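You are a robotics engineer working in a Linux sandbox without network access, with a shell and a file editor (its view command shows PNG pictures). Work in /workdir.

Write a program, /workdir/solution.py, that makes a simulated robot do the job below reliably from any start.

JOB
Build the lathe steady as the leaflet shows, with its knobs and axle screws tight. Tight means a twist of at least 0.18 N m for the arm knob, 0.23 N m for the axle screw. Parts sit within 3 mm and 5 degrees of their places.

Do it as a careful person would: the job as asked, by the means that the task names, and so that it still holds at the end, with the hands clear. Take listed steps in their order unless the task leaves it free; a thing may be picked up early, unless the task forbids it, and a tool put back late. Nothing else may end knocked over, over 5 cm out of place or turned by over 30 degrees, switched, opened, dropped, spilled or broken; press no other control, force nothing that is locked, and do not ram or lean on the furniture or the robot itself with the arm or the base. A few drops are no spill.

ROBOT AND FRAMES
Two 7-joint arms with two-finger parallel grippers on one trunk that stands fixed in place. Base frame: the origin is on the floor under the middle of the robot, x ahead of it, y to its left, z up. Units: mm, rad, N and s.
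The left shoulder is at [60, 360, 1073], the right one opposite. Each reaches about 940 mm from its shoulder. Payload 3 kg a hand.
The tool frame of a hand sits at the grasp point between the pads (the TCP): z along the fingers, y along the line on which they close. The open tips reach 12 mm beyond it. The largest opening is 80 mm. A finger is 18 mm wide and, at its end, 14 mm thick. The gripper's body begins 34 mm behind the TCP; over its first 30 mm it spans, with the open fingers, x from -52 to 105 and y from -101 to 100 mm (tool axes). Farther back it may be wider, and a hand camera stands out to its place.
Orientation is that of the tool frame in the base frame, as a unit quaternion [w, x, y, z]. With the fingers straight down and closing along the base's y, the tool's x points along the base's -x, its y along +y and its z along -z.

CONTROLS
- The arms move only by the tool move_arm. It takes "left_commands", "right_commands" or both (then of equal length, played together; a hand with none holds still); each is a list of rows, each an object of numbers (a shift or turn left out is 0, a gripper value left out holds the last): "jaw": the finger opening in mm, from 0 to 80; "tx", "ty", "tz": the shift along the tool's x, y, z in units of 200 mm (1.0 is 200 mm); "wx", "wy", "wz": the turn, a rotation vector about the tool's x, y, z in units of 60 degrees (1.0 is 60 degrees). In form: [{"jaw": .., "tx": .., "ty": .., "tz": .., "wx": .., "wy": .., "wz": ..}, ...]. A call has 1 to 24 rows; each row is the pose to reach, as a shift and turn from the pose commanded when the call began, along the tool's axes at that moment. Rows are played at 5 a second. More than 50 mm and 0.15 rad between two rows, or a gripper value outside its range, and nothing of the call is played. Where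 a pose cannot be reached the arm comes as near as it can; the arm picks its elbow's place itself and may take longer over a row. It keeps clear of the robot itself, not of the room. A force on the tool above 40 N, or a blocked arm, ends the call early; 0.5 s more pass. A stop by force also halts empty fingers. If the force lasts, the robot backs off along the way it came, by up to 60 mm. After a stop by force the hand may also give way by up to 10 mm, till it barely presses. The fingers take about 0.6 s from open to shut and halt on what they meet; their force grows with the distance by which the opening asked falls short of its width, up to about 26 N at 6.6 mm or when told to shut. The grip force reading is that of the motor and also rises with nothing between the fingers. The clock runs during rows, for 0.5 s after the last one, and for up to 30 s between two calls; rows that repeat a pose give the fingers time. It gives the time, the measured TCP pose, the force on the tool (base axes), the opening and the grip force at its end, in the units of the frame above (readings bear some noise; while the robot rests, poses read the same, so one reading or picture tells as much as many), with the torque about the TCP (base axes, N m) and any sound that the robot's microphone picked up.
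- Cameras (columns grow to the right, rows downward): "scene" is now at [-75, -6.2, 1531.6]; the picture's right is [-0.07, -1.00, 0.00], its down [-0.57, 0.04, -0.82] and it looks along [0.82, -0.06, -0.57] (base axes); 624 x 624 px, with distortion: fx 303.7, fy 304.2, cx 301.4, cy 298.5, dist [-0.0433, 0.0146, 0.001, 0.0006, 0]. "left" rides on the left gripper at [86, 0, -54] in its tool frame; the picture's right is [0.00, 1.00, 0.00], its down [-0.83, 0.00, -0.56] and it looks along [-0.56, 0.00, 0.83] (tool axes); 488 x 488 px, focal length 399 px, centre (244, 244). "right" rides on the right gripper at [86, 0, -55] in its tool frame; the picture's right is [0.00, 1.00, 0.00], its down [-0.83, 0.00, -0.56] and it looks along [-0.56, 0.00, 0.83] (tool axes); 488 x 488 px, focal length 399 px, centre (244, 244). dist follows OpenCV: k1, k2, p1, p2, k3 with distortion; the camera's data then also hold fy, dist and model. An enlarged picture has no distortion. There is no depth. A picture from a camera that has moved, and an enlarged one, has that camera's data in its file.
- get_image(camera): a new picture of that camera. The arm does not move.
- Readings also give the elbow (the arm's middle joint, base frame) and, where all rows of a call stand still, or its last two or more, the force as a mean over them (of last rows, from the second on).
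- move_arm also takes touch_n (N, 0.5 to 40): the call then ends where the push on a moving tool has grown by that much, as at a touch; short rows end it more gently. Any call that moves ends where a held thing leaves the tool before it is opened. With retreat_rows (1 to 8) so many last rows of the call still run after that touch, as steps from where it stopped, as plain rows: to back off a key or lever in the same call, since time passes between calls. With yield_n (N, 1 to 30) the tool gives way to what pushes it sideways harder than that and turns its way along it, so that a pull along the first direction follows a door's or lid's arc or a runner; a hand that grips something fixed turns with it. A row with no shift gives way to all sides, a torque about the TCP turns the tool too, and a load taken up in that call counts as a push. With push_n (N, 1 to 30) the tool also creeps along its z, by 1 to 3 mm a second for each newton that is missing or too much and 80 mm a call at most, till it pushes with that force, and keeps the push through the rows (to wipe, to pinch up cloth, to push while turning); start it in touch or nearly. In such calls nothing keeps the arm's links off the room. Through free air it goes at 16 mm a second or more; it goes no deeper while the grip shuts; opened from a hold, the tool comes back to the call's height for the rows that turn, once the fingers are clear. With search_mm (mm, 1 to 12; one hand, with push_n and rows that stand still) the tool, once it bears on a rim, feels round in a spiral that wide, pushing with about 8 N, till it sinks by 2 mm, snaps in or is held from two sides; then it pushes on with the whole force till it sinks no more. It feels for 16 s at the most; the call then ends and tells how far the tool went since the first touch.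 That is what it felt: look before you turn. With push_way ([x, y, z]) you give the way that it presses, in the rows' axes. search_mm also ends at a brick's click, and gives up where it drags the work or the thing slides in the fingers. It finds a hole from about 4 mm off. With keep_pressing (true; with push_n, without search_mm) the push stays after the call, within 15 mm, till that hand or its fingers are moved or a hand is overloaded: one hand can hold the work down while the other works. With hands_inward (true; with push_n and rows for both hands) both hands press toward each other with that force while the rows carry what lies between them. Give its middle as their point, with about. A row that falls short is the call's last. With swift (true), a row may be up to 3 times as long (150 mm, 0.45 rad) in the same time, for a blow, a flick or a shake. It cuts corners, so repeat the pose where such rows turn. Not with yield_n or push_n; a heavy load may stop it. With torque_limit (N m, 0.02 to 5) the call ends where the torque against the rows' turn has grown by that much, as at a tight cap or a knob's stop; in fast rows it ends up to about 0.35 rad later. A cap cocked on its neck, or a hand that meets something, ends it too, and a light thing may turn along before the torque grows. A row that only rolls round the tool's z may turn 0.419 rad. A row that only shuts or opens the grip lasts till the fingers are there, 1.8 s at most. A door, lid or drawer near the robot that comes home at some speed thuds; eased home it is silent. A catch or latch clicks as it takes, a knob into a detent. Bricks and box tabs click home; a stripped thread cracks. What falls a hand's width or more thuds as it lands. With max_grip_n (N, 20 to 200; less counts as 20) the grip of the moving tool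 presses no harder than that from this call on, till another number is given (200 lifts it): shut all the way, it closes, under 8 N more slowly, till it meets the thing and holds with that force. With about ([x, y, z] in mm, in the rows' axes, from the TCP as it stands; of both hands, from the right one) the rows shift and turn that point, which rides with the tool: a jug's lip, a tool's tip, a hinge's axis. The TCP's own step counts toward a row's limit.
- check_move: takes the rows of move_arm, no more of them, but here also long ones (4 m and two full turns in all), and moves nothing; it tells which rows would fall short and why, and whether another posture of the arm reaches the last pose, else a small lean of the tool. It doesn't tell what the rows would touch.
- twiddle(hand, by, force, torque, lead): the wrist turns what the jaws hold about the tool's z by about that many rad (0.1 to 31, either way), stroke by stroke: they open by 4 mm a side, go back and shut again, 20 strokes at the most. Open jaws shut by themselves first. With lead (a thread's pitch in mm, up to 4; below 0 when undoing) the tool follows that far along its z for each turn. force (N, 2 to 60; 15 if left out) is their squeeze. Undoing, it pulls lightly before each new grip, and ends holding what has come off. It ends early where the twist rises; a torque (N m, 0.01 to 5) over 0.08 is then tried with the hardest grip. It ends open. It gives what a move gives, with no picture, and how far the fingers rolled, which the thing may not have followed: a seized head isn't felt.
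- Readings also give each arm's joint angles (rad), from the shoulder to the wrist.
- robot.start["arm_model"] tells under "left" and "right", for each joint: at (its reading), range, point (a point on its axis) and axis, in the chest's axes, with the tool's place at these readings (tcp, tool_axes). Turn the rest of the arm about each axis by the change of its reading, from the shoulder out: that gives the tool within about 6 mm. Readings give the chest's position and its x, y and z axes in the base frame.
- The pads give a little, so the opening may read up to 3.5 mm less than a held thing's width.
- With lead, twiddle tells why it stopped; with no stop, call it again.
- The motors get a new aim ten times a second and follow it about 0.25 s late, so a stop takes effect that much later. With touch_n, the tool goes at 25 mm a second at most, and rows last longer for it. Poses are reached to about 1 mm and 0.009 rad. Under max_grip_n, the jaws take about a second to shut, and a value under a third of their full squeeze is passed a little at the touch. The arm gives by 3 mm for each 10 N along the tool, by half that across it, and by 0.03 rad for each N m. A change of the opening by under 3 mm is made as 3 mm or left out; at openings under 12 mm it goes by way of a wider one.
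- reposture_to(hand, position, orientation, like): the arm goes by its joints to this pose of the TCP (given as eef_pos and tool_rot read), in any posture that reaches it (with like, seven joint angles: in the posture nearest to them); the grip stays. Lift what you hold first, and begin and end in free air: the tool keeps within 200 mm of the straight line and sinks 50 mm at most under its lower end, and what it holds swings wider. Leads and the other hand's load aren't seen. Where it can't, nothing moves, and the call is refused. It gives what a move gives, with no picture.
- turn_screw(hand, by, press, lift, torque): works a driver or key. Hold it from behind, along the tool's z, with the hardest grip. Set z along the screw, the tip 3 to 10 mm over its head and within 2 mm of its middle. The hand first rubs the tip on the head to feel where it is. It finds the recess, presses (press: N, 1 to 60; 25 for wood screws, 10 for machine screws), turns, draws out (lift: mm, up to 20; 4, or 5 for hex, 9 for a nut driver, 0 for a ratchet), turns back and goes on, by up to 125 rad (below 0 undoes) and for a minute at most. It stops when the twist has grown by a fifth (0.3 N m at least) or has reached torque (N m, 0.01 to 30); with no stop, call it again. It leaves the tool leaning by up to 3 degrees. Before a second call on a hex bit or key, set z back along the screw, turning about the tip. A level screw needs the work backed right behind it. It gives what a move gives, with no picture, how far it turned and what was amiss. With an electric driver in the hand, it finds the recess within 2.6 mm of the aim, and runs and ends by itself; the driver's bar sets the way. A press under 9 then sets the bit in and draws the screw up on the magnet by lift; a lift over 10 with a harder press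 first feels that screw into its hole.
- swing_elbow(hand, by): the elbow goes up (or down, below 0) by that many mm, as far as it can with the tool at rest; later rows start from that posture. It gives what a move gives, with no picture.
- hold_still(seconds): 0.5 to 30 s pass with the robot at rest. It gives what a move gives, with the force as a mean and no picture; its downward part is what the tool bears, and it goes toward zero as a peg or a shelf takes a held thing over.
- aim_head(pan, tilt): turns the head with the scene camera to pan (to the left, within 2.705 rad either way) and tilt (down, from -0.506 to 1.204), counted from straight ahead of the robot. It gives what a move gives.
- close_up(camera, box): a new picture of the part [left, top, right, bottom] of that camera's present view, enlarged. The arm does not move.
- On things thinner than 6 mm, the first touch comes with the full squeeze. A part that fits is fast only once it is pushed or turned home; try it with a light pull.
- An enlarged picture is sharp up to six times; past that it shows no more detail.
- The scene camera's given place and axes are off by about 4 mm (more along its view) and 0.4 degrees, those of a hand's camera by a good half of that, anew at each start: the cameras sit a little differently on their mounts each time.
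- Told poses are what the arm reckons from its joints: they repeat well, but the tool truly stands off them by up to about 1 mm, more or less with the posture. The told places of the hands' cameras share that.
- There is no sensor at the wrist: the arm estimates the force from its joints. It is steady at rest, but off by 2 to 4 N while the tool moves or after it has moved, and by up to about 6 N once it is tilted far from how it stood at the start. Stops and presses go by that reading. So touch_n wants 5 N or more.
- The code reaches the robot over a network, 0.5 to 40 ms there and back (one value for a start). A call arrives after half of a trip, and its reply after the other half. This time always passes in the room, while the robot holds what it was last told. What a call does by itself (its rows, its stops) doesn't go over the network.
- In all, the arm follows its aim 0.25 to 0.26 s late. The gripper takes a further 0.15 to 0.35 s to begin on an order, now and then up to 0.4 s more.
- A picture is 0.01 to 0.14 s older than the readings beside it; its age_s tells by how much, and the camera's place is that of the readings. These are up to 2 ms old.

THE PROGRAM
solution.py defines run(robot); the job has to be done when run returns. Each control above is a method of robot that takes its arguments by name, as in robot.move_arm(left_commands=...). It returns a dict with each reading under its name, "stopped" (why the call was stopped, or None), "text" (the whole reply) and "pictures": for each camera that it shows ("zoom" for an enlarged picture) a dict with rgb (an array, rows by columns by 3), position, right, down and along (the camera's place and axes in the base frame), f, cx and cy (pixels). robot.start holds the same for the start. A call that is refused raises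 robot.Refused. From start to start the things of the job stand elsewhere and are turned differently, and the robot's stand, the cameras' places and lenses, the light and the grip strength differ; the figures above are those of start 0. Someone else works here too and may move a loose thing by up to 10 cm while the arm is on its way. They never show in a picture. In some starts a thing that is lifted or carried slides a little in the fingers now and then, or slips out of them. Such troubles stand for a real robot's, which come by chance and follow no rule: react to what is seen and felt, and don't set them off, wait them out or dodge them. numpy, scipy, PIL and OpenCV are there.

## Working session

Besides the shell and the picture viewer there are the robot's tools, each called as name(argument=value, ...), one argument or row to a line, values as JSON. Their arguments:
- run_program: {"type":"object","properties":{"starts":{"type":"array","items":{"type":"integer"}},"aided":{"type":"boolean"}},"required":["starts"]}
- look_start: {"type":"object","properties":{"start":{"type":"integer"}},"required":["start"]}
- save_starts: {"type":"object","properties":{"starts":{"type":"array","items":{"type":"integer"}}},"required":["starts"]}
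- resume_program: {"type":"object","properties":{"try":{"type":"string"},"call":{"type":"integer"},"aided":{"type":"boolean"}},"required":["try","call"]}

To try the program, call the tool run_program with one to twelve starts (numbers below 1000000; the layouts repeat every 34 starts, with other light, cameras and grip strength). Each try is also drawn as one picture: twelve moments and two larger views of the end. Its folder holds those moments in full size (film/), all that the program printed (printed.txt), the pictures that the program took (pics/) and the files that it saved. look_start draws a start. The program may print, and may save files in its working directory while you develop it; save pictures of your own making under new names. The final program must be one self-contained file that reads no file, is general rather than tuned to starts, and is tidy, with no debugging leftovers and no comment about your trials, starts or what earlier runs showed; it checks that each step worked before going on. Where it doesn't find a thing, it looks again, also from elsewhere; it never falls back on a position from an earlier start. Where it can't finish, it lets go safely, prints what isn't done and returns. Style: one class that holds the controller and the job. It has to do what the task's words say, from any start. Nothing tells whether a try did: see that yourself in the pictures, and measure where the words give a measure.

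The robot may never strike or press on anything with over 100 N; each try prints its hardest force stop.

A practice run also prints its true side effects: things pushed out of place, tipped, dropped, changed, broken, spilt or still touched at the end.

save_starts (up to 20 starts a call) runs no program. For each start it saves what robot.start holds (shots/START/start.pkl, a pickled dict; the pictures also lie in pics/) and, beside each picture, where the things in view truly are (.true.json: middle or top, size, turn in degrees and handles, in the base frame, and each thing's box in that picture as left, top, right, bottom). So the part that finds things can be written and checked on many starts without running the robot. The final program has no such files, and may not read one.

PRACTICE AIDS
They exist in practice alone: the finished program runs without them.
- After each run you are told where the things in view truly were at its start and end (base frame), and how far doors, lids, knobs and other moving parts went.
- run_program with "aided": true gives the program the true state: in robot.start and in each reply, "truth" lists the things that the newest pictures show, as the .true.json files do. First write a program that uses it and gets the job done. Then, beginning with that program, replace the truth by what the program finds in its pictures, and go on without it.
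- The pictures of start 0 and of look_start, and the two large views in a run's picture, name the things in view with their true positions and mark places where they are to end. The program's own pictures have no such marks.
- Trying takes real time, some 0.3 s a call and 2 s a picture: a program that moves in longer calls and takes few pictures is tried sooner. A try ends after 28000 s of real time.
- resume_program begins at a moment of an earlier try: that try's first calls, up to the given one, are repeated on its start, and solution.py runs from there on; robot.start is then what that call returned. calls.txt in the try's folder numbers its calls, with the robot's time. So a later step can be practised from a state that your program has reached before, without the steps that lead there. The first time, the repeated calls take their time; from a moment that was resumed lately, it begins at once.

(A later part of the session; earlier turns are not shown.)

```bash
cd /workdir && sed -n 400,780p src/g_ctrl.py
```

```text
        if best.match > 0.4:
            held.part = best.pose

    # ------------------------------------------------------------ taking and setting down

    def feel_grip(self):
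        """Opens fingers that have lost what they held."""
        held = self.held
        if held and not held.grip.reading[0] < self.jaw(held.hand) < held.grip.reading[1]:
            self.held = None
            self.set_jaw(held.hand, max(held.origin.opening, self.jaw(held.hand)))

    def check_grip(self):
        held = self.held
        self.feel_grip()
        if not self.held:
            raise RuntimeError(f"the {held.kind} is not in the fingers")
        return held

    def seize(self, thing, stance, tool, up=UP):
        """Goes down to a tool pose and closes the fingers on a thing."""
        hand, grip = stance.hand, stance.grip
        if self.lower(hand, tool, up=up) > 2.5:
            raise RuntimeError(f"the hand was stopped on its way down to the {thing.kind}")
        self.set_jaw(hand, 0)
        self.held = Bag(thing=thing, kind=thing.kind, hand=hand, grip=grip, part=grip.part,
                        origin=Bag(hand=hand, grip=grip, tool=tool, opening=stance.opening))
        self.check_grip()

    def release(self, opening, up=UP):
        """Lets go and draws back."""
        hand, self.held = self.held.hand, None
        self.set_jaw(hand, opening)
        if self.withdraw(hand, up=up):
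            raise RuntimeError("the hand was caught as it drew back")

    def adapted(self, stance, thing, frame, part):
        """A stance made to suit a part's pose on the bench and its pose in the hand, or None if there is no room for that.

        The hand turns along with the part if it can; else it only shifts.
        """
        middle, planned = MODELS[thing.kind].middle, stance.tool
        turning = nearest_twin(thing.kind, frame, planned @ part) @ inverse(part)
        shifting = shifted(planned, apply(frame, middle) - apply(planned @ part, middle))
        if np.abs(apply(turning, fingers(0, 40, 99)) - apply(planned, fingers(0, 40, 99))).max() < 1.5:
            return changed(stance, tool=turning)
        room, swung = margins(self.heights(thing)), np.linalg.norm(turn_vector(turning[:3, :3].T @ planned[:3, :3]))
        for tool, fair in ((turning, angle_between(turning[:3, 2], planned[:3, 2]) < 0.2), (shifting, swung < 0.15)):
            cost, opening = tightness(room, tool[None], stance.grip.width)
            if fair and np.isfinite(cost[0] + strain(stance.hand, tool)):
                return changed(stance, tool=tool, opening=opening[0])
        return None

    def pick(self, thing, planned):
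        """Lifts a loose part. Does not, and gives False, if a closer look shows that it lies too differently."""
        hand, kind, self.attempt = planned.hand, thing.kind, planned.tool
        self.travel(hand, shifted(planned.tool, UP * HOVER), planned.opening)
        self.see_loose(hand, thing)
        stance = self.adapted(planned, thing, thing.pose, planned.grip.part)
        if not stance:
            return False
        tool = stance.tool
        if abs(stance.opening - self.jaw(hand)) > 2 or np.linalg.norm((tool - planned.tool)[:3]) > 4:
            self.travel(hand, shifted(tool, UP * HOVER), stance.opening)
        self.seize(thing, stance, tool)
        if self.withdraw(hand):
            raise RuntimeError(f"the {kind} did not come away")
        self.check_grip()
        return True

    def set_down(self, stance):
        """Sets the held part down on the bench."""
        held, rest, self.attempt = self.held, stance.tool @ stance.grip.part, stance.tool
        self.travel(held.hand, shifted(stance.tool, UP * HOVER))
        self.see_held()
        height = self.lower(held.hand, (self.adapted(stance, held.thing, rest, held.part) or stance).tool, 8.0)
        if height > 6 and stance is not held.origin:
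            raise RuntimeError(f"the place for the {held.kind} is not free")
        held.thing.pose = lowered(held.kind, self.tool(held.hand) @ held.part, terrain(self.ground()))
        self.release(stance.opening)

    def push(self, thing, push):
        """Pushes or drags a loose part along with the shut fingers and looks where it ends."""
        hand, before, self.attempt = push.hand, centre_of(thing), push.tool
        self.travel(hand, shifted(push.tool, UP * HOVER), 0)
        self.see_loose(hand, thing)
        if np.linalg.norm(centre_of(thing) - before) < 3:
            height = self.lower(hand, push.tool, 6.0, ((25, 15), (12, 4), (-push.spare, 1.5)))
            if height > (9 if push.on_top else 1.5):
                raise RuntimeError(f"the hand was stopped on its way down to the {thing.kind}")
            if push.on_top:
                start, end = (shifted(tool, UP * max(height - 3, -push.spare)) for tool in (push.tool, push.end))
                self.play(hand, [start, start, *line(start, end, 3)])
            else:
                self.glide(hand, push.end, 4, touch_n=10)
                self.glide(hand, shifted(self.tool(hand), unit((push.tool - push.end)[:3, 3]) * 6))
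            self.withdraw(hand)
            self.flops.append(push.tool)
            self.take_stock(self.review(push.end))

    def shift(self, plan):
        """Brings a loose part to another place on the bench."""
        if hasattr(plan, "push"):
            self.push(plan.thing, plan.push)
        elif self.pick(plan.thing, plan.pick):
            self.set_down(plan.put)

    # ------------------------------------------------------------ choosing what to do

    def picks(self, thing, choices, room, hands=HANDS):
        """The ways to take a thing with one of some grips, or with none given by pinching it, for each hand that has any."""
        frames, choices = (thing.pose[None], pinches(thing)) if choices is None else (twins(thing.kind, thing.pose), choices)
        found = {hand: stances(hand, frames, choices, room, 0.0, self.bias) for hand in hands}
        return {hand: picks for hand, picks in found.items() if picks}

    def pick_cost(self, thing, choices, room, hands=HANDS):
        return min((pick.cost + pick.grip.cost for picks in self.picks(thing, choices, room, hands).values()
                    for pick in picks.values()), default=np.inf)

    def plan_direct(self, thing, goals, room):
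        """The best plan that takes a thing with one grip to one of the goals, which are stances by hand."""
        return cheapest(plan for goal in goals for hand, puts in goal.items()
                        for picks in self.picks(thing, [put.grip for put in puts.values()], room, [hand]).values()
                        for plan in pairings(picks, puts))

    def plan_detour(self, thing, tilts, sequel, hands=HANDS, reach=800, keep_out=(), pinch=False):
        """The best plan that sets a thing down, with the first of the tilts that serves, within reach of one of the hands.

        sequel(thing, room) is the cost of going on from there.
        """
        heights = self.heights(thing)
        room = margins(heights)
        picks = {hand: varied(own) for hand, own in self.picks(thing, None if pinch else grips(thing.kind), room).items()}
        if not picks:
            return None

        def rank(middles):
            spans = [np.min([np.hypot(*(middles - SHOULDERS[hand])[:, :2].T) for hand in group], 0) for group in (picks, hands)]
            return (sum(np.where(span < reach, (np.maximum(span - 620, 0) / 180) ** 2, np.inf) for span in spans)
                    + np.linalg.norm(middles - centre_of(thing), axis=1) / 400
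                    + 2.0 * (apply(inverse(self.board), middles)[:, 0] < -150))

        ample, taken = margins(widen(heights, 2)), build_up(heights, [*keep_out, *self.reserved(self.ring)])
        for tilt in tilts:
            plan = plan_setting_down(thing.kind, picks, resting_places(thing.kind, tilt, self.board, taken, rank), room, self.bias,
                                     lambda rest: sequel(Bag(kind=thing.kind, pose=rest), ample))
            if plan:
                return changed(plan, thing=thing, index=None)
        return None

    def reserved(self, ring):
        """The room in which a loose part would be hemmed in by the finished steady."""
        return [placed(ring, solid) for solid in STEADY_ROOM]

    def plan_clearing(self, thing, keep_out):
        """A plan that takes a thing out of some solids."""
        plans = (self.plan_detour(thing, REST_TILTS[thing.kind], lambda *_: 0.0, keep_out=keep_out, pinch=pinch)
                 for pinch in (False, True))
        return next(filter(None, plans), None)

    def plans_to_free(self, thing):
        """Plans for a thing that cannot be gripped: its neighbours are moved away, or it is pinched or pushed out of its corner."""
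        def distance(other):
            return np.linalg.norm(centre_of(other) - centre_of(thing))

        room, choices = margins(self.heights(thing)), grips(thing.kind)
        neighbours = sorted((other for other in self.loose if 0 < distance(other) < 130), key=distance)
        clearings = (self.plan_clearing(other, [cylinder(130, 0, 2000, centre_of(thing)[:2])]) for other in neighbours)
        if self.pick_cost(thing, choices, margins(self.heights(*self.loose))) < self.pick_cost(thing, choices, room):
            yield from clearings
        yield self.plan_detour(thing, REST_TILTS[thing.kind], lambda moved, room: self.pick_cost(moved, choices, room), pinch=True)
        push = plan_push(thing, room, self.bias, lambda frame: self.pick_cost(Bag(kind=thing.kind, pose=frame), choices, room))
        yield push and Bag(thing=thing, push=push, index=None)
        yield from clearings

    def free_seats(self, kind):
        if kind == "key":  # held by its shaft, it can only be brought in from one side
            return {index: key_stand(self.board, self.key.yaw + deg(angle)) for index, angle in enumerate((45, 60, -50))}
        return {index: self.ring @ seat_of(kind, index, self.fitted)
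                for index in range(COUNTS[kind]) if (kind, index) not in self.fitted}

    def plans(self, kind):
        """Moves toward mounting a part, the most direct first: to its seat `index` or, with none, to a better place."""
        things, room = [thing for thing in self.loose if thing.kind == kind], margins(self.heights())
        goals = {index: {hand: stances(hand, twins(kind, seat), grips(kind, True), room, None, self.bias) for hand in HANDS}
                 for index, seat in self.free_seats(kind).items()}
        hands = [hand for hand in HANDS if any(goal[hand] for goal in goals.values())]
        if not hands:
            raise RuntimeError(f"the seat of the {kind} is out of reach")
        options, rooms = {index: [] for index in goals}, [margins(self.heights(thing)) for thing in things]
        for (thing, room), (index, goal) in product(zip(things, rooms), goals.items()):
            plan = self.plan_direct(thing, [goal], room)
            options[index] += [changed(plan, thing=thing, index=index)] if plan else []
        yield cheapest(min(filter(None, options.values()), key=len, default=[]))

        def mounting(thing, room):
            return getattr(self.plan_direct(thing, goals.values(), room), "cost", np.inf)

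        def handing_over(thing, room):
            return self.pick_cost(thing, grips(kind), room, hands)

        def standing_up(thing, room):
            return self.pick_cost(thing, [grip for grip in grips(kind) if grip.across and -64 < grip.family[0] <= 0], room, hands)

        yield cheapest(filter(None, [self.plan_detour(thing, REST_TILTS[kind][:1], mounting, hands) for thing in things]))
        for thing, room in zip(things, rooms):
            if handing_over(thing, room) == np.inf:
                yield self.plan_detour(thing, REST_TILTS[kind][:1], handing_over, hands, 900)
            if kind in ("axle", "knob"):
                yield self.plan_detour(thing, [99 if kind == "axle" else 90], standing_up, hands)
        for thing in things:
            yield from self.plans_to_free(thing)

    def plan(self, kind):
        plan = next(filter(None, self.plans(kind)), None)
        if not plan:
            raise RuntimeError(f"no {kind} can be taken as it lies")
        return plan

    # ------------------------------------------------------------ mounting

    def add(self, kind):
        """Mounts one more part of a kind, or stands a key that has fallen in its block."""
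        for _ in range(10):
            self.place_ring()
            self.search_for(kind)
            plan = self.plan(kind)
            if plan.index is None:
                self.shift(plan)
            elif self.pick(plan.thing, plan.pick):
                return self.return_key(plan.put) if kind == "key" else self.mount(plan.index, plan.put)
        raise RuntimeError(f"no {kind} could be brought to its seat")

    def mount(self, index, stance):
        """Puts the held part on its seat, lets go and checks it."""
        held, self.attempt = self.held, stance.tool
        hand, kind, rise = held.hand, held.kind, max(stance.grip.rise, THREAD_START.get(held.kind, 0.0))
        hover = shifted(stance.tool, UP * (HOLDS[kind].entry - stance.grip.rise + 35))
        if kind in BARS:  # a bar hides its own seat, which is therefore seen from one side
            hover = min((hover @ pose([0, side, 0]) for side in (55, -55)), key=lambda tool: posture(hand, tool)[0])
        for _ in range(3):
            self.travel(hand, hover)
            self.see_held()
            seat = self.seat_in(self.see_ring(hand), kind, index) @ seat_of(kind, index, self.fitted)
            frame = nearest_twin(kind, seat, stance.tool @ held.part)
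            if self.insert(hand, shifted(frame, UP * rise) @ inverse(held.part), HOLDS[kind].entry - rise, kind):
                break
            self.withdraw(hand, hover[2, 3] - self.tool(hand)[2, 3])
        else:
            raise RuntimeError(f"the {kind} would not go on its seat")
        if kind == "knob":
            self.stroke(hand, push_n=5)
        self.forget(held.thing)
        seat = shifted(seat_of(kind, index, self.fitted), UP * THREAD_START.get(kind, 0.0))
        self.fitted[kind, index] = nearest_twin(kind, seat, inverse(self.ring) @ self.tool(hand) @ held.part)
        self.unchecked = hand, kind, index
        self.release(stance.opening)
        self.confirm(*self.unchecked)

    def peck(self, hand, target, depth, spacing, up=UP):
        """Tries one spot after another till a held pin goes into its hole, which is `depth` mm deep. Gives whether it did."""
        stages = ((depth + 14, 12), (depth + 3, 4), (max(depth - 10, 0), 1.5), (-0.5, 3))
        for offset in PECKS:
            aim = shifted(target, turn(UP * bearing(target[:3, 0])) @ [*offset, 0] * spacing)
            if self.lower(hand, aim, 6.0, stages[any(offset):], up) < depth - 4:
                return True
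            self.glide(hand, shifted(self.tool(hand), up * 10), 5)
        return False

    def insert(self, hand, target, depth, kind):
        """Lowers the held part through the last `depth` mm of its way, feeling for the opening. Gives whether it is home."""
        if kind == "screw":
            return self.peck(hand, target, depth, 1.8)
        stages = ((depth + 14, 12), (depth + 3, 4), (-0.5, 1.5))
        height, push = self.lower(hand, target, 8.0, stages), 15 if kind == "foot" else 8
        enough, rim = depth - 7 if kind in DISCS else 2.2, max(2.2, depth - 3)
        if kind == "axle" and rim < height < depth + 3:  # its chamfer may only have brushed the rim
            self.move(hand, [{}] * 5, push_n=push)
            height = (self.tool(hand) - target)[2, 3]
        if rim < height < depth + 3:
            self.move(hand, [{}] * 3, push_n=push, search_mm=3)
        elif 1.2 < height < depth - 3 and (height > enough or kind not in DISCS):
            self.move(hand, [{"ty": side / 200, "wz": angle / 60} for side, angle in WIGGLE], push_n=push)
        home = (self.tool(hand) - target)[2, 3] < enough
        if kind == "arm" or height > 1.2 and kind in BARS + DISCS:  # fingertips that bear on the seat would catch as they open
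            self.glide(hand, shifted(self.tool(hand), UP * 1.5))
        return home

    def look_over(self, hand, kind, index):
        """Looks, if need be from several sides, whether a part sits on its seat."""
        above = apply(self.ring @ self.fitted[kind, index], UP * (MODELS[kind].height + 60))
        there = np.linalg.norm(self.tool(hand)[:3, 3] - above) < 70 and self.see_seated(hand, kind, index)
        for yaw in deg([45, -45, 110, -110]):
            tool = tool_pose(above, bearing(above - SHOULDERS[hand]) + yaw)
            if not there and np.isfinite(strain(hand, tool)):
                self.travel(hand, tool, 70)
                there = self.see_seated(hand, kind, index)
        return there

    def straighten(self, kind, index):
        """Closes a hand around a seat, which sets a cocked part straight. Gives whether the part is then felt or seen."""
        stance, felt = self.hover_over(kind, index), False
        if self.lower(stance.hand, stance.tool) < 2.5:
            self.set_jaw(stance.hand, 0)
            felt = stance.grip.reading[0] < self.jaw(stance.hand) < stance.grip.width + 3.5
            self.set_jaw(stance.hand, stance.opening)
        self.withdraw(stance.hand)
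        return self.look_over(stance.hand, kind, index) or felt

    def confirm(self, hand, kind, index):
        """Makes sure that a part sits on its seat."""
        there = self.look_over(hand, kind, index) or self.straighten(kind, index)
        self.unchecked = None
        if not there:
            del self.fitted[kind, index]
            self.snug.discard((kind, index))
            self.tight.discard((kind, index))
            raise RuntimeError(f"the {kind} does not sit on its seat")

    def hover_over(self, kind, index):
        """Brings a hand over a part that sits on the ring, ready to grip it. Gives the stance."""
        thing = Bag(kind=kind, pose=self.ring @ self.fitted[kind, index])
        others = [other for other in self.steady() if not np.array_equal(other.pose, thing.pose)]
        room = margins(build_up(self.bench, solids_of(others + self.loose)))
        choices = [head_grip()] if kind == "screw" else grips(kind, True)[:1 if kind == "knob" else None]
        stance = cheapest(pick for picks in self.picks(thing, choices, room).values() for pick in picks.values())
        if not stance:
            raise RuntimeError(f"the {kind} on the ring is out of reach")
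        self.travel(stance.hand, shifted(stance.tool, UP * HOVER), stance.opening)
        return stance

    def grip_seated(self, kind, index):
        """Closes a hand on a part that sits on the ring. Gives the stance."""
        stance = self.hover_over(kind, index)
        hover = self.tool(stance.hand)
        self.confirm(stance.hand, kind, index)
        if np.abs(self.tool(stance.hand) - hover).max() > 0.5:
            self.travel(stance.hand, hover, stance.opening)
        frame = nearest_twin(kind, self.ring @ self.fitted[kind, index], stance.tool @ stance.grip.part)
        self.seize(Bag(kind=kind), stance, frame @ stance.grip.tool)
        self.held = None
        return stance

    def slot_offset(self, index):
        """How far an arm stands along its slot from where it belongs."""
        return (inverse(seat_of("arm", index, {})) @ self.fitted["arm", index])[0, 3]

    def misplaced(self, index):
        """Whether an arm needs to be set right. More is put up with once it is clamped."""
        miss = np.linalg.norm((seat_of("axle", index, self.fitted) - seat_of("axle", index, {}))[:3, 3])
        clamped = ("knob", index) in self.tight
        return (abs(self.slot_offset(index)) > 1.5 and (miss > 2.6 or not clamped) and ("axle", index) not in self.fitted
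                and self.resets.count((index, clamped)) < (2 if clamped else 5))

    def centre_arm(self, index):
        """Slides an arm along its slot till the stud is in the middle."""
        self.resets.append((index, False))
        stance = self.grip_seated("arm", index)
        way = -self.slot_offset(index) * (self.ring @ self.fitted["arm", index])[:3, 0]
        self.lower(stance.hand, shifted(self.tool(stance.hand), way), 8.0, ((2, 1), (0, 0.7)))
        self.fitted["arm", index] = seat_of("arm", index, self.fitted)
        self.set_jaw(stance.hand, stance.opening)
        self.withdraw(stance.hand)
        self.confirm(stance.hand, "arm", index)

    # ------------------------------------------------------------ tightening

    def stroke(self, hand, step=0.4, **options):
        """Turns what a hand grips clockwise for as far as the wrist goes. Gives the reason if it was stopped."""
        angle = max(0.05, SIDES[hand] * (self.roll(hand) - ROLL_MIDDLE) + STROKE / 2)
        turns = np.linspace(0, angle, min(24, int(np.ceil(angle / step))) + 1)[1:]
        rows = [{"wz": float(a / deg(60)), "tz": float(PITCH * a / (2 * np.pi) / 200)} for a in turns]
        return self.move(hand, rows, **options)

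    def wind_back(self, stance, spot):
        """Lets go, turns the wrist back by whole sixths of a turn and grips again with the tool at a spot."""
        hand = stance.hand
        self.set_jaw(hand, stance.opening)
        back = deg(60) * np.floor((ROLL_RANGE - 0.1 - SIDES[hand] * (self.roll(hand) - ROLL_MIDDLE)) / deg(60))
        yaw = attitude(self.tool(hand))[0]
        self.move(hand, [{"wz": float(-a / deg(60))} for a in np.linspace(0, back, int(back / 0.4) + 2)[1:]])
```

```bash
cd /workdir && sed -n 780,1102p src/g_ctrl.py; cat devtail.py
```

```text
        self.move(hand, [{"wz": float(-a / deg(60))} for a in np.linspace(0, back, int(back / 0.4) + 2)[1:]])
        self.glide(hand, tool_pose(spot, yaw + back))
        self.set_jaw(hand, 0)

    def tighten_knob(self, index):
        """Runs a knob down in long strokes till the twist rises, then has it drawn tight."""
        seat = seat_of("knob", index, self.fitted)
        stance = self.grip_seated("knob", index)
        hand, rise, tight = stance.hand, (self.fitted["knob", index] - seat)[2, 3], False
        try:
            for _ in range(16):
                before = self.roll(hand)
                stopped = self.stroke(hand, 0.4 if rise > 2 else 0.25, torque_limit=0.26 if rise > 2 else 0.18)
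                rise = max(0.0, rise - PITCH * abs(self.roll(hand) - before) / (2 * np.pi))
                if stopped:
                    reply = self.call("twiddle", hand=hand, by=0.8, torque=KNOB_TORQUE, lead=PITCH)
                    tight = "torque asked" in (reply["stopped"] or "")
                    if tight:
                        break
                self.wind_back(stance, apply(self.ring @ seat, stance.grip.tool[:3, 3] + UP * rise))
        finally:
            self.fitted["knob", index] = shifted(seat, UP * rise * (not tight))
            self.set_jaw(hand, stance.opening)
            self.withdraw(hand)
        if not tight:
            raise RuntimeError("the knob did not draw tight")
        self.tight.add(("knob", index))
        self.confirm(hand, "knob", index)
        if (self.fitted["knob", index] - seat)[2, 3] > 2.5:
            self.tight.remove(("knob", index))
            raise RuntimeError("the knob is not down on its washer")

    def ease_knob(self, index):
        """Undoes a knob far enough to free its arm, unless the ring turns along with it."""
        self.resets.append((index, True))
        stance = self.grip_seated("knob", index)
        hand, before = stance.hand, bearing(self.ring[:3, 0])
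        self.tight.remove(("knob", index))
        self.move(hand, [{"wz": -angle / 60} for angle in range(3, 25, 3)])
        self.see_ring(hand)
        if abs(wrap(bearing(self.ring[:3, 0]) - before)) < deg(10):
            self.move(hand, [{"wz": -angle / 60, "tz": -PITCH * angle / 360 / 200} for angle in range(12, 97, 12)])
        self.set_jaw(hand, stance.opening)
        self.withdraw(hand)
        self.confirm(hand, "knob", index)

    def start_screw(self, index):
        """Runs a screw in between the fingertips, leaving the tightening to the key."""
        seat = seat_of("screw", index, self.fitted)
        stance = self.grip_seated("screw", index)
        hand, rise, stops = stance.hand, THREAD_START["screw"], 0
        self.snug.add(("screw", index))
        for count in range(8):
            if count:
                self.wind_back(stance, apply(self.ring @ seat, stance.grip.tool[:3, 3] + UP * rise))
            before = self.roll(hand)
            stops = stops + 1 if self.stroke(hand, **({"torque_limit": 0.26} if count else {"push_n": 5})) else 0
            rise = max(0.0, rise - PITCH * abs(self.roll(hand) - before) / (2 * np.pi))
            if stops == 2 or rise < 0.3:
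                break
        self.fitted["screw", index] = shifted(seat, UP * rise)
        self.set_jaw(hand, stance.opening)
        self.withdraw(hand)
        self.confirm(hand, "screw", index)

    def take_key(self):
        """Draws the key out of its block, with the fingers along its shaft."""
        hand, grip = "right", key_grip(self.key.pose)
        for look in (True, False):
            tool = within_reach(hand, self.key.pose, grip.part, KEY_GRIP, 5)
            if look:
                self.travel(hand, shifted(tool, -tool[:3, 2] * HOVER), 45)
                self.see_key(hand)
        self.seize(self.key, Bag(hand=hand, grip=grip, opening=45), tool, -tool[:3, 2])
        self.key.stowed = False
        if self.withdraw(hand, 62, -tool[:3, 2]):
            raise RuntimeError("the key did not come out")

    def head_of(self, index, ring):
        return apply(ring @ self.fitted["screw", index], UP * MODELS["screw"].height)

    def tighten_screw(self, index):
        """Drives a screw home with the key."""
        if self.held is None:
            self.take_key()
        hand, seat = self.held.hand, seat_of("screw", index, self.fitted)
        for _ in range(6):
            head = self.head_of(index, self.ring)
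            yaw = bearing(head - SHOULDERS[hand]) + deg(45)
            self.travel(hand, tool_pose(head + UP * (KEY_GRIP + 35), yaw))
            self.see_held()
            if tilt_of(self.tool(hand) @ self.held.part) > deg(3):
                raise RuntimeError("the key has swung in the fingers")
            head = self.head_of(index, self.seat_in(self.see_ring(hand), "screw", index))
            tool = tool_pose(head, yaw)
            tool = shifted(tool, head - apply(tool, self.held.part[:3, 3]))
            if self.lower(hand, shifted(tool, UP * 6), 6.0, ((14, 8), (0, 3))) > 3:
                raise RuntimeError("the key was stopped above the screw")
            reply = self.call("turn_screw", hand=hand, by=60.0, press=10.0, lift=5.0, torque=SCREW_TORQUE)
            rise = max(0.0, (self.fitted["screw", index] - seat)[2, 3] - PITCH * reply.get("turned", 0) / (2 * np.pi))
            self.fitted["screw", index] = shifted(seat, UP * rise)
            self.free_key(index)
            if "twist" in (reply["stopped"] or ""):
                self.tight.add(("screw", index))
                return
        raise RuntimeError("the screw did not draw tight")

    def free_key(self, index):
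        """Eases the key out of a screw's socket, in which it jams unless it stands upright and free of twist."""
        held, level = self.held, self.head_of(index, self.ring)[2]
        key = self.tool(held.hand) @ held.part
        tip, straight = np.r_[key[:2, 3], min(key[2, 3], level - 3)], held.grip.part
        held.part = shifted(straight, (held.part - straight)[:3] @ [0, 0, KEY_GRIP, 1])
        for rounds in range(1, 4):
            upright = level_pose(tip, bearing(key[:3, 0]) + deg(3))
            sways = [heading(row * np.pi / 3) * deg(0.8) * rounds + UP * deg(3) * np.sin(row * np.pi / 2) for row in range(18)]
            frames = [shifted(turned(upright, sway, tip), UP * 0.7 * row) for row, sway in enumerate(sways)]
            self.play(held.hand, [upright @ inverse(held.part)] * 2 + [frame @ inverse(held.part) for frame in frames])
            self.glide(held.hand, shifted(upright, UP * 30) @ inverse(held.part), 8, settle=2)
            found = self.sight_ring(held.hand)
            if found.match > 0.45 and np.linalg.norm((self.head_of(index, found.pose) - tip)[:2]) < 6:
                self.ring = found.pose
                return
            self.lower(held.hand, upright @ inverse(held.part), 6.0, ((8, 5), (0, 2)))
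        self.withdraw(held.hand)

    def key_turn(self):
        """How far the key, as it last stood in its block, is turned from how it stood at first."""
        return wrap(bearing(self.key.pose[:3, 0]) - self.key.yaw, np.pi)

    def return_key(self, stance=None):
        """Puts the key back into its block, turned as it was. One that has fallen is brought there by a planned stance."""
        held, self.attempt = self.held, stance and stance.tool
        yaw = bearing((stance.tool @ stance.grip.part)[:3, 0]) if stance else bearing(self.key.pose[:3, 0]) - self.key_turn()
        hand, stand = held.hand, key_stand(self.board, yaw)

        def aim(frame):
            tool = within_reach(hand, shifted(frame, UP * 2), held.part, KEY_DEPTH - 2, 2.5)
            return tool, (tool @ held.part)[:3, 2]

        for _ in range(4):
            tool, up = aim(stand)
            self.travel(hand, shifted(tool, up * 75))
            self.see_held()
            board = fit([self.look(hand)], MODELS["board"].layers[2:], self.board, [1, 1, 0, 0, 0, 0], 2).pose
            tool, up = aim(key_stand(board, yaw))
            if self.peck(hand, tool, KEY_DEPTH - 2, 1.1, up) and (self.tool(hand) - tool)[:3, 3] @ up > 8:
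                self.move(hand, [{}] * 12, push_n=8, push_way=(-up @ tool[:3, :3]).tolist())
            height = (self.tool(hand) - tool)[:3, 3] @ up
            if height < 12:
                self.forget(held.thing)
                self.key.pose, self.key.stowed = stand, True
                self.release(stance.opening if stance else 45, -tool[:3, 2])
                self.see_key(hand)
                return
            self.withdraw(hand, 62 - min(height, 45), up)
        raise RuntimeError("the key would not go into its block")

    def see_key(self, hand):
        """Corrects the key's pose in its block from where a hand is."""
        found = fit_key([self.look(hand)], self.board, self.key.pose)
        self.key.stowed = found.match > 0.4
        if not self.key.stowed:
            raise RuntimeError("the key is not in its block")
        self.key.pose = found.pose

    # ------------------------------------------------------------ the job

    def standing_in(self, solids):
        """The loose parts that reach into some solids."""
        mask = build_up(np.zeros(MAP_SIZE, np.float32), solids)
        return [thing for thing in self.loose if height_at(mask, apply(thing.pose, MODELS[thing.kind].skin)).any()]

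    def hemmed_in(self, ring):
        """The loose parts that would be hard to take beside the finished steady."""
        parts = [Bag(kind=kind, pose=ring @ seat_of(kind, index, {})) for kind in ORDER for index in range(COUNTS[kind])]
        room = margins(build_up(self.bench, solids_of([Bag(kind="ring", pose=ring), *parts])))
        return [thing for thing in self.standing_in(self.reserved(ring)) if self.pick_cost(thing, grips(thing.kind, True), room) > 8]

    def ring_goal(self):
        """The best pose for the ring, with the solids that it passes on the way there."""
        fixed, choices = build_up(self.bench, solids_of([self.key])), []
        for cost, goal in ring_places(self.ring, self.home, self.board)[:80]:
            lane = [placed(blend(self.ring, goal, share), solid) for share in (0, 0.33, 0.67, 1) for solid in RING_LANE]
            if fixed[build_up(np.zeros(MAP_SIZE, np.float32), lane) > 0].max() < self.board[2, 3] + 1:
                choices.append(Bag(cost=cost + 0.7 * len(self.standing_in(lane)), goal=goal, lane=lane))
        if not choices:
            raise RuntimeError("the ring has no room to move")
        return cheapest(choices).goal, cheapest(choices).lane

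    def place_ring(self):
        """Clears the room that the steady needs, and slides the ring a little if a seat is out of reach."""
        for _ in range(12):
            goal, lane = (self.ring, []) if ring_cost(self.ring, 798) < 99 else self.ring_goal()
            blockers = self.standing_in(lane) + (self.hemmed_in(goal) if len(self.fitted) < 2 else [])
            plan = next(filter(None, (self.plan_clearing(thing, lane + self.reserved(goal)) for thing in blockers)), None)
            if plan:
                self.shift(plan)
            elif not lane:
                return
            elif self.standing_in(lane):
                raise RuntimeError("a part is in the ring's way")
            else:
                self.slide_ring(goal)
        raise RuntimeError("the ring could not be brought within reach")

    def slide_ring(self, goal):
        """Draws the ring over the mat to a pose, gripping it by its band."""
        def ways(hand, ring):
            _, *around = solids_of([*self.steady(ring), *self.loose, self.key])
            return stances(hand, ring[None], choices, margins(build_up(self.bench, around)), 0.0, self.bias)

        choices = ring_grips()
        plan = cheapest(plan for hand in HANDS for plan in pairings(ways(hand, self.ring), ways(hand, goal)))
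        if not plan:
            raise RuntimeError("the ring cannot be gripped")
        stance, hand, self.attempt = plan.pick, plan.pick.hand, plan.pick.tool
        self.travel(hand, shifted(stance.tool, UP * HOVER), stance.opening)
        self.see_ring(hand)
        self.seize(Bag(kind="ring"), stance, self.ring @ stance.grip.tool)
        start, self.held = self.ring, None
        stopped = self.play(hand, [blend(start, goal, share) @ stance.grip.tool for share in np.linspace(0, 1, 16)[1:]], touch_n=25)
        end = self.tool(hand) @ stance.grip.part
        self.ring = level_pose(np.r_[end[:2, 3], start[2, 3]], bearing(end[:3, 0]))
        self.set_jaw(hand, stance.opening)
        self.withdraw(hand)
        self.see_ring(hand)
        if stopped:
            raise RuntimeError("the ring met something")

    def regroup(self):
        """After a setback: frees the hands and looks again at the ring and at the place where it happened."""
        for hand in HANDS:
            if self.tool(hand)[2, 3] < BENCH_LEVEL + 150:
                self.withdraw(hand)
            self.untangle(hand)
        if self.table is None:
            return
        self.feel_grip()
        if self.held and self.held.thing is self.key:
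            self.return_key()
        elif self.held:
            self.set_down(self.held.origin)
        places = [self.ring, self.attempt, None if self.key.stowed else self.key.pose]
        stations = self.review(*[frame for frame in places if frame is not None])
        found = fit(sum(stations, []), assembly(self.fitted), self.ring, [5, 5, 0, 0, 0, 0.05], 10, slack=SLACK)
        if found.match > 0.45:
            self.ring = found.pose
        else:
            self.seek_ring()
        if self.unchecked:
            self.confirm(*self.unchecked)
        self.take_stock(stations)

    def persist(self, step, *arguments):
        """Carries out a step, and tries again after a setback."""
        for _ in range(8):
            try:
                if self.unsure:
                    self.regroup()
                    self.unsure = False
                return step(*arguments)
            except (*SETBACKS, self.robot.Refused) as setback:
                print("Setback:", setback)
                self.unsure = True
                self.flops += [] if self.attempt is None else [self.attempt]
        raise RuntimeError("too many setbacks")

    def next_step(self):
        """The first step of the leaflet that is still to do, with its arguments."""
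        for kind, index in self.fitted:
            if kind == "arm" and self.misplaced(index):
                return (self.ease_knob if ("knob", index) in self.tight else self.centre_arm), index
            if kind == "knob" and (kind, index) not in self.tight:
                return self.tighten_knob, index
            if kind == "screw" and (kind, index) not in self.snug:
                return self.start_screw, index
        for kind in ORDER:
            if sum(key[0] == kind for key in self.fitted) < COUNTS[kind]:
                return self.add, kind
        if not self.held and not self.key.stowed:
            return self.add, "key"
        for index in range(len(STUDS)):
            if ("screw", index) not in self.tight:
                return self.tighten_screw, index
        if self.held or abs(self.key_turn()) > deg(15):
            return (self.return_key if self.held else self.take_key,)
        return None

    def build(self):
        self.persist(self.get_bearings)
        for _ in range(90):
            if self.next_step():
                self.persist(self.advance)

    def advance(self):
        if self.next_step():
            step, *arguments = self.next_step()
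            step(*arguments)

    def wind_up(self):
        """Puts back what is still held and takes the hands away."""
        if self.held:
            self.persist(self.regroup)
        for hand in HANDS:
            self.travel(hand, PARKED[hand], 80)

    def undone(self):
        wanted = [(kind, index) for kind in ORDER for index in range(COUNTS[kind])]
        return ([f"{kind} {index + 1} is not mounted" for kind, index in wanted if (kind, index) not in self.fitted]
                + [f"{kind} {index + 1} is not tight" for kind, index in self.fitted
                   if kind in THREAD_START and (kind, index) not in self.tight]
                + ["the key is not in its block"] * bool(self.key and not self.key.stowed))


def run(robot):
    builder = Builder(robot)
    for stage in (builder.build, builder.wind_up):
        try:
            stage()
        except (*SETBACKS, robot.Refused) as trouble:
            print("Giving up:", trouble)
    print("Not done: " + "; ".join(builder.undone()) if builder.undone() else "The lathe steady is built.")


# ======== development logging (not part of the final program)
import sys, time, traceback, pickle
LOG = open('log.txt', 'w')
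np.set_printoptions(precision=2, suppress=True, linewidth=220)
DEV = Bag(depth=0, calls=0, b=None, truth={}, pics=0, t0=time.time())
def log(*a):
    t = DEV.b.state['t'] if DEV.b else 0
    print('%4d %6.1f %s' % (DEV.calls, t, ' ' * DEV.depth) + ' '.join(str(x) for x in a), file=LOG, flush=True)
def desc(F):
    return '%s tilt%.1f>%d yaw%.1f' % (F[:3, 3].round(1), np.degrees(tilt_of(F)), np.degrees(bearing(F[:3, 2])), np.degrees(bearing(F[:3, 0])))
def tdesc(F):
    yaw, lean = attitude(F)
    return '%s yaw%d lean%d>%d' % (F[:3, 3].round(1), np.degrees(yaw), np.degrees(np.linalg.norm(lean)), np.degrees(bearing(lean)))
def short(x):
    if isinstance(x, np.ndarray) and x.shape == (4, 4): return tdesc(x) if x[2, 2] < -0.2 else desc(x)
    if isinstance(x, Bag):
        if hasattr(x, 'push'): return ('TOP ' if x.push.on_top else '') + 'PLAN PUSH cost %.1f | %s | %s %s -> %s' % (x.push.cost, short(x.thing), x.push.hand, tdesc(x.push.tool), x.push.end[:3, 3].round())
        if hasattr(x, 'pick'): return 'PLAN idx %s cost %.1f | %s | pick %s | put %s' % (getattr(x, 'index', '?'), x.cost, short(getattr(x, 'thing', '')), short(x.pick), short(x.put))
        if hasattr(x, 'grip') and hasattr(x, 'tool'): return '%s %s g%s%s open%d' % (x.hand, tdesc(x.tool), x.grip.family, x.grip.tool[:3, 3].round(1), x.opening)
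        if hasattr(x, 'pose'): return '%s %s m%.2f' % (getattr(x, 'kind', ''), desc(x.pose), getattr(x, 'merit', 0))
        return ''
    if isinstance(x, float): return '%.2f' % x
    if isinstance(x, (list, tuple)): return ''
    return str(x) if isinstance(x, (str, int, bool, np.floating, np.bool_)) else ''
def traced(name, args=True, result=True):
    inner = getattr(Builder, name)
    def outer(self, *a, **k):
        DEV.b = self
        if args: log('>' + name, *[short(x) for x in a[:args if args is not True else None]])
        DEV.depth += 1; t = time.process_time()
        try: r = inner(self, *a, **k)
        except Exception as e:
            if not getattr(e, 'told', 0): log('!!', name, repr(e), '' if type(e) is RuntimeError else traceback.format_exc()); e.told = 1
            raise
        finally: DEV.depth -= 1
        if result and r is not None: log('<' + name, short(r), '(%.0fs)' % (time.process_time() - t) if time.process_time() - t > 3 else '')
        return r
    setattr(Builder, name, outer)
for n in 'ease_knob centre_arm get_bearings slide_ring add regroup start_screw free_key tighten_knob tighten_screw take_key return_key wind_up seek_ring calibrate inspect'.split(): traced(n)
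for n in 'pick set_down mount push'.split(): traced(n, 1 if n == 'mount' else 0)
traced('straighten'); traced('confirm', 0); traced('plan', 0); traced('plan_clearing', 0); traced('insert', 0)
_call = Builder.call
def call(self, control, **k):
    DEV.b = self
    try: r = _call(self, control, **k)
    except self.robot.Refused as e: log('REFUSED', control, e); raise
    DEV.calls += 1
    if r.get('truth'):
        DEV.truth = r['truth']
    hand = k.get('hand') or ('left' if 'left_commands' in k else 'right')
    if r['stopped'] or control in ('twiddle', 'turn_screw', 'swing_elbow', 'reposture_to') or 'search_mm' in k or 'push_n' in k:
        extra = [l for l in r['text'].split('\n') if not l.startswith(('stopped', 'stops so', 't:', 'left_', 'right_', 'chest', 'head')) and 'joints allow' not in l and 'truth' not in l]
        log('*', control, {a: b for a, b in k.items() if 'commands' not in a and a != 'hand'}, tdesc(self.tool(hand)), 'F', r.get(hand + '_wrist_force'), 'Tz', r.get(hand + '_ft_torque', [0] * 3)[2], 'w', self.jaw(hand), str(r['stopped'])[:110], extra or '')
    return r
Builder.call = call
_lower = Builder.lower
def lower(self, hand, target, *a, **k):
    r = _lower(self, hand, target, *a, **k); e = inverse(target) @ self.tool(hand)
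    log('lower', hand, 'off', (self.tool(hand) - target)[:3, 3], 'rot %.1f' % np.degrees(np.linalg.norm(turn_vector(e[:3, :3]))), 'F', self.state[hand + '_wrist_force'], 'str %d' % posture(hand, target)[0]); return r
Builder.lower = lower
_jaw = Builder.set_jaw
def set_jaw(self, hand, opening):
    _jaw(self, hand, opening)
    if opening == 0: log('shut', self.jaw(hand))
Builder.set_jaw = set_jaw
NAMES = {'steady foot': 'foot', 'slotted arm': 'arm', 'clamp washer': 'washer', 'brass axle': 'axle', 'steady wheel': 'wheel', 'arm knob': 'knob', 'axle screw': 'screw', 'steady ring': 'ring'}
def overlay(shots, layers, F, tag, focus=None):
    s = shots[0]; im = np.ascontiguousarray(s.image.astype(np.uint8))
    for u in project(s, apply(F, outline(s, layers, F, 4, focus)[0])): im[int(u[1] + .5), int(u[0] + .5)] = (255, 0, 255)
    cv2.imwrite('f%04d_%s.jpg' % (DEV.calls, tag), im[..., ::-1], [cv2.IMWRITE_JPEG_QUALITY, 92])
_fit = fit
def fit(shots, layers, frame, *a, **k):
    r = _fit(shots, layers, frame, *a, **k); who = sys._getframe(1).f_code.co_name
    if who == '<genexpr>': who = sys._getframe(2).f_code.co_name
    if who == 'best_of': who = sys._getframe(3).f_code.co_name
    if who == 'see_arm': DEV.arm.append(r)
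    who = who.replace('sight_ring', 'see_ring')
    if who in ('see_ring', 'see_held', 'seat_in', 'see_seated', 'regroup', 'fit_board', 'return_key'):
        if who in ('see_ring', 'see_seated', 'see_held'): DEV.fits.append((r, frame, shots, layers)); return r
        log('fit', who, 'd', (r.pose - frame)[:3, 3], 'r', np.degrees(turn_vector(r.pose[:3, :3] @ frame[:3, :3].T)).round(1), 'match %.2f/%d' % (r.match, r.seen))
        if len(shots) == 1 and who != 'seat_in': overlay(shots, layers, r.pose, who)
    return r
DEV.fits = []
def summed(name):
    inner = getattr(Builder, name)
    def outer(self, *a):
        res = None
        try: res = inner(self, *a); return res
        finally:
            if DEV.fits:
                F = DEV.fits[0][1]; r, _, shots, layers = max(DEV.fits, key=lambda f: f[0].match + 9 * (f[0].pose is getattr(res, 'pose', None) or self.held is not None and f[0].pose is self.held.part))
                log('fit', name, 'd', (r.pose - F)[:3, 3], 'r', np.degrees(turn_vector(r.pose[:3, :3] @ F[:3, :3].T)).round(1)[0 if name == 'see_held' else 2:], 'match %.2f/%d' % (r.match, r.seen), 'of', ' '.join('%d' % (100 * f[0].match) for f in DEV.fits) if len(DEV.fits) > 1 else '')
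                overlay(shots, layers, r.pose, name); DEV.fits = []
    setattr(Builder, name, outer)
summed('sight_ring'); summed('see_seated'); summed('see_held')
def true_seats(b):
    T = DEV.truth.get('things', []) if isinstance(DEV.truth, dict) else DEV.truth
    ring = [t for t in T if isinstance(t, dict) and t.get('name') == 'steady ring']
    if not ring: return
    c = np.array(ring[0]['centre'][:2]) + 12.5 * b.ring[:2, 0]; R = level_pose([*c, b.ring[2, 3]], bearing(b.ring[:3, 0]))
    near = [(NAMES[t['name']], apply(inverse(R), t['centre'])) for t in T if t.get('name') in NAMES and t is not ring[0]]
    log('TRUE ring d', c - b.ring[:2, 3], *['%s r%.1f a%.1f z%.0f;' % (k, np.hypot(*p[:2]), np.degrees(bearing(p)), p[2]) for k, p in near if np.hypot(*p[:2]) < 140 and k in ('arm', 'axle', 'knob', 'screw')])
_arm = Builder.see_arm
def see_arm(self, shot, index):
    r = _arm(self, shot, index); e = inverse(seat_of('arm', index, {})) @ self.fitted['arm', index]
    log('arm%d' % index, r, 'at', e[:2, 3], 'yaw %.1f' % np.degrees(bearing(e[:3, 0])), 'hole', apply(e, [HOLE, 0, 0])[:2] - [HOLE, 0], ' '.join('%.2f/%d' % (f.match, f.seen) for f in DEV.arm)); DEV.arm = []; true_seats(self)
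    return r
Builder.see_arm = see_arm; DEV.arm = []
_examine = examine
def examine(kind, shots, frame, ground, reach):
    r = _examine(kind, shots, frame, ground, reach)
    if sys._getframe(1).f_code.co_name == 'recognise':
        log('seen', short(r), 'd', centre_of(r) - apply(frame, MODELS[kind].middle)); overlay(shots, MODELS[kind].layers, r.pose, 'pick')
    return r
_stock = Builder.take_stock
def take_stock(self, stations):
    r = _stock(self, stations); log('stock: ring', desc(self.ring), 'key', desc(self.key.pose), 'missing', {k: self.missing(k) for k in COUNTS if self.missing(k)})
    for k in COUNTS: log('   ', k, *['%s t%d m%.2f;' % (centre_of(t).round().astype(int), np.degrees(tilt_of(t.pose)), t.merit) for t in self.loose if t.kind == k])
    return r
Builder.take_stock = take_stock
_persist = Builder.persist
def persist(self, step, *a):
    r = _persist(self, step, *a)
    state = {k: v for k, v in vars(self).items() if k not in ('robot', 'state', 'bench', 'table')}
    state['bench'] = self.bench.astype(np.float16) if not hasattr(DEV, 'saved') or DEV.saved is not self.bench else None; DEV.saved = self.bench
    pickle.dump(state, open('state%04d.pkl' % DEV.calls, 'wb'))
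    return r
Builder.persist = persist
_run = run
def run(robot):
    try: _run(robot)
    except Exception: log(traceback.format_exc()); raise
    finally:
        log('END undone', DEV.b.undone(), 'real %.0f' % (time.time() - DEV.t0), 'cpu %.0f' % time.process_time())
_fit_key = fit_key
def fit_key(shots, board, frame):
    r = _fit_key(shots, board, frame); log('fit_key', desc(r.pose), 'match %.2f/%d' % (r.match, r.seen))
    if len(shots) == 1: overlay(shots, MODELS['key'].layers, r.pose, 'fit_key')
    return r
```

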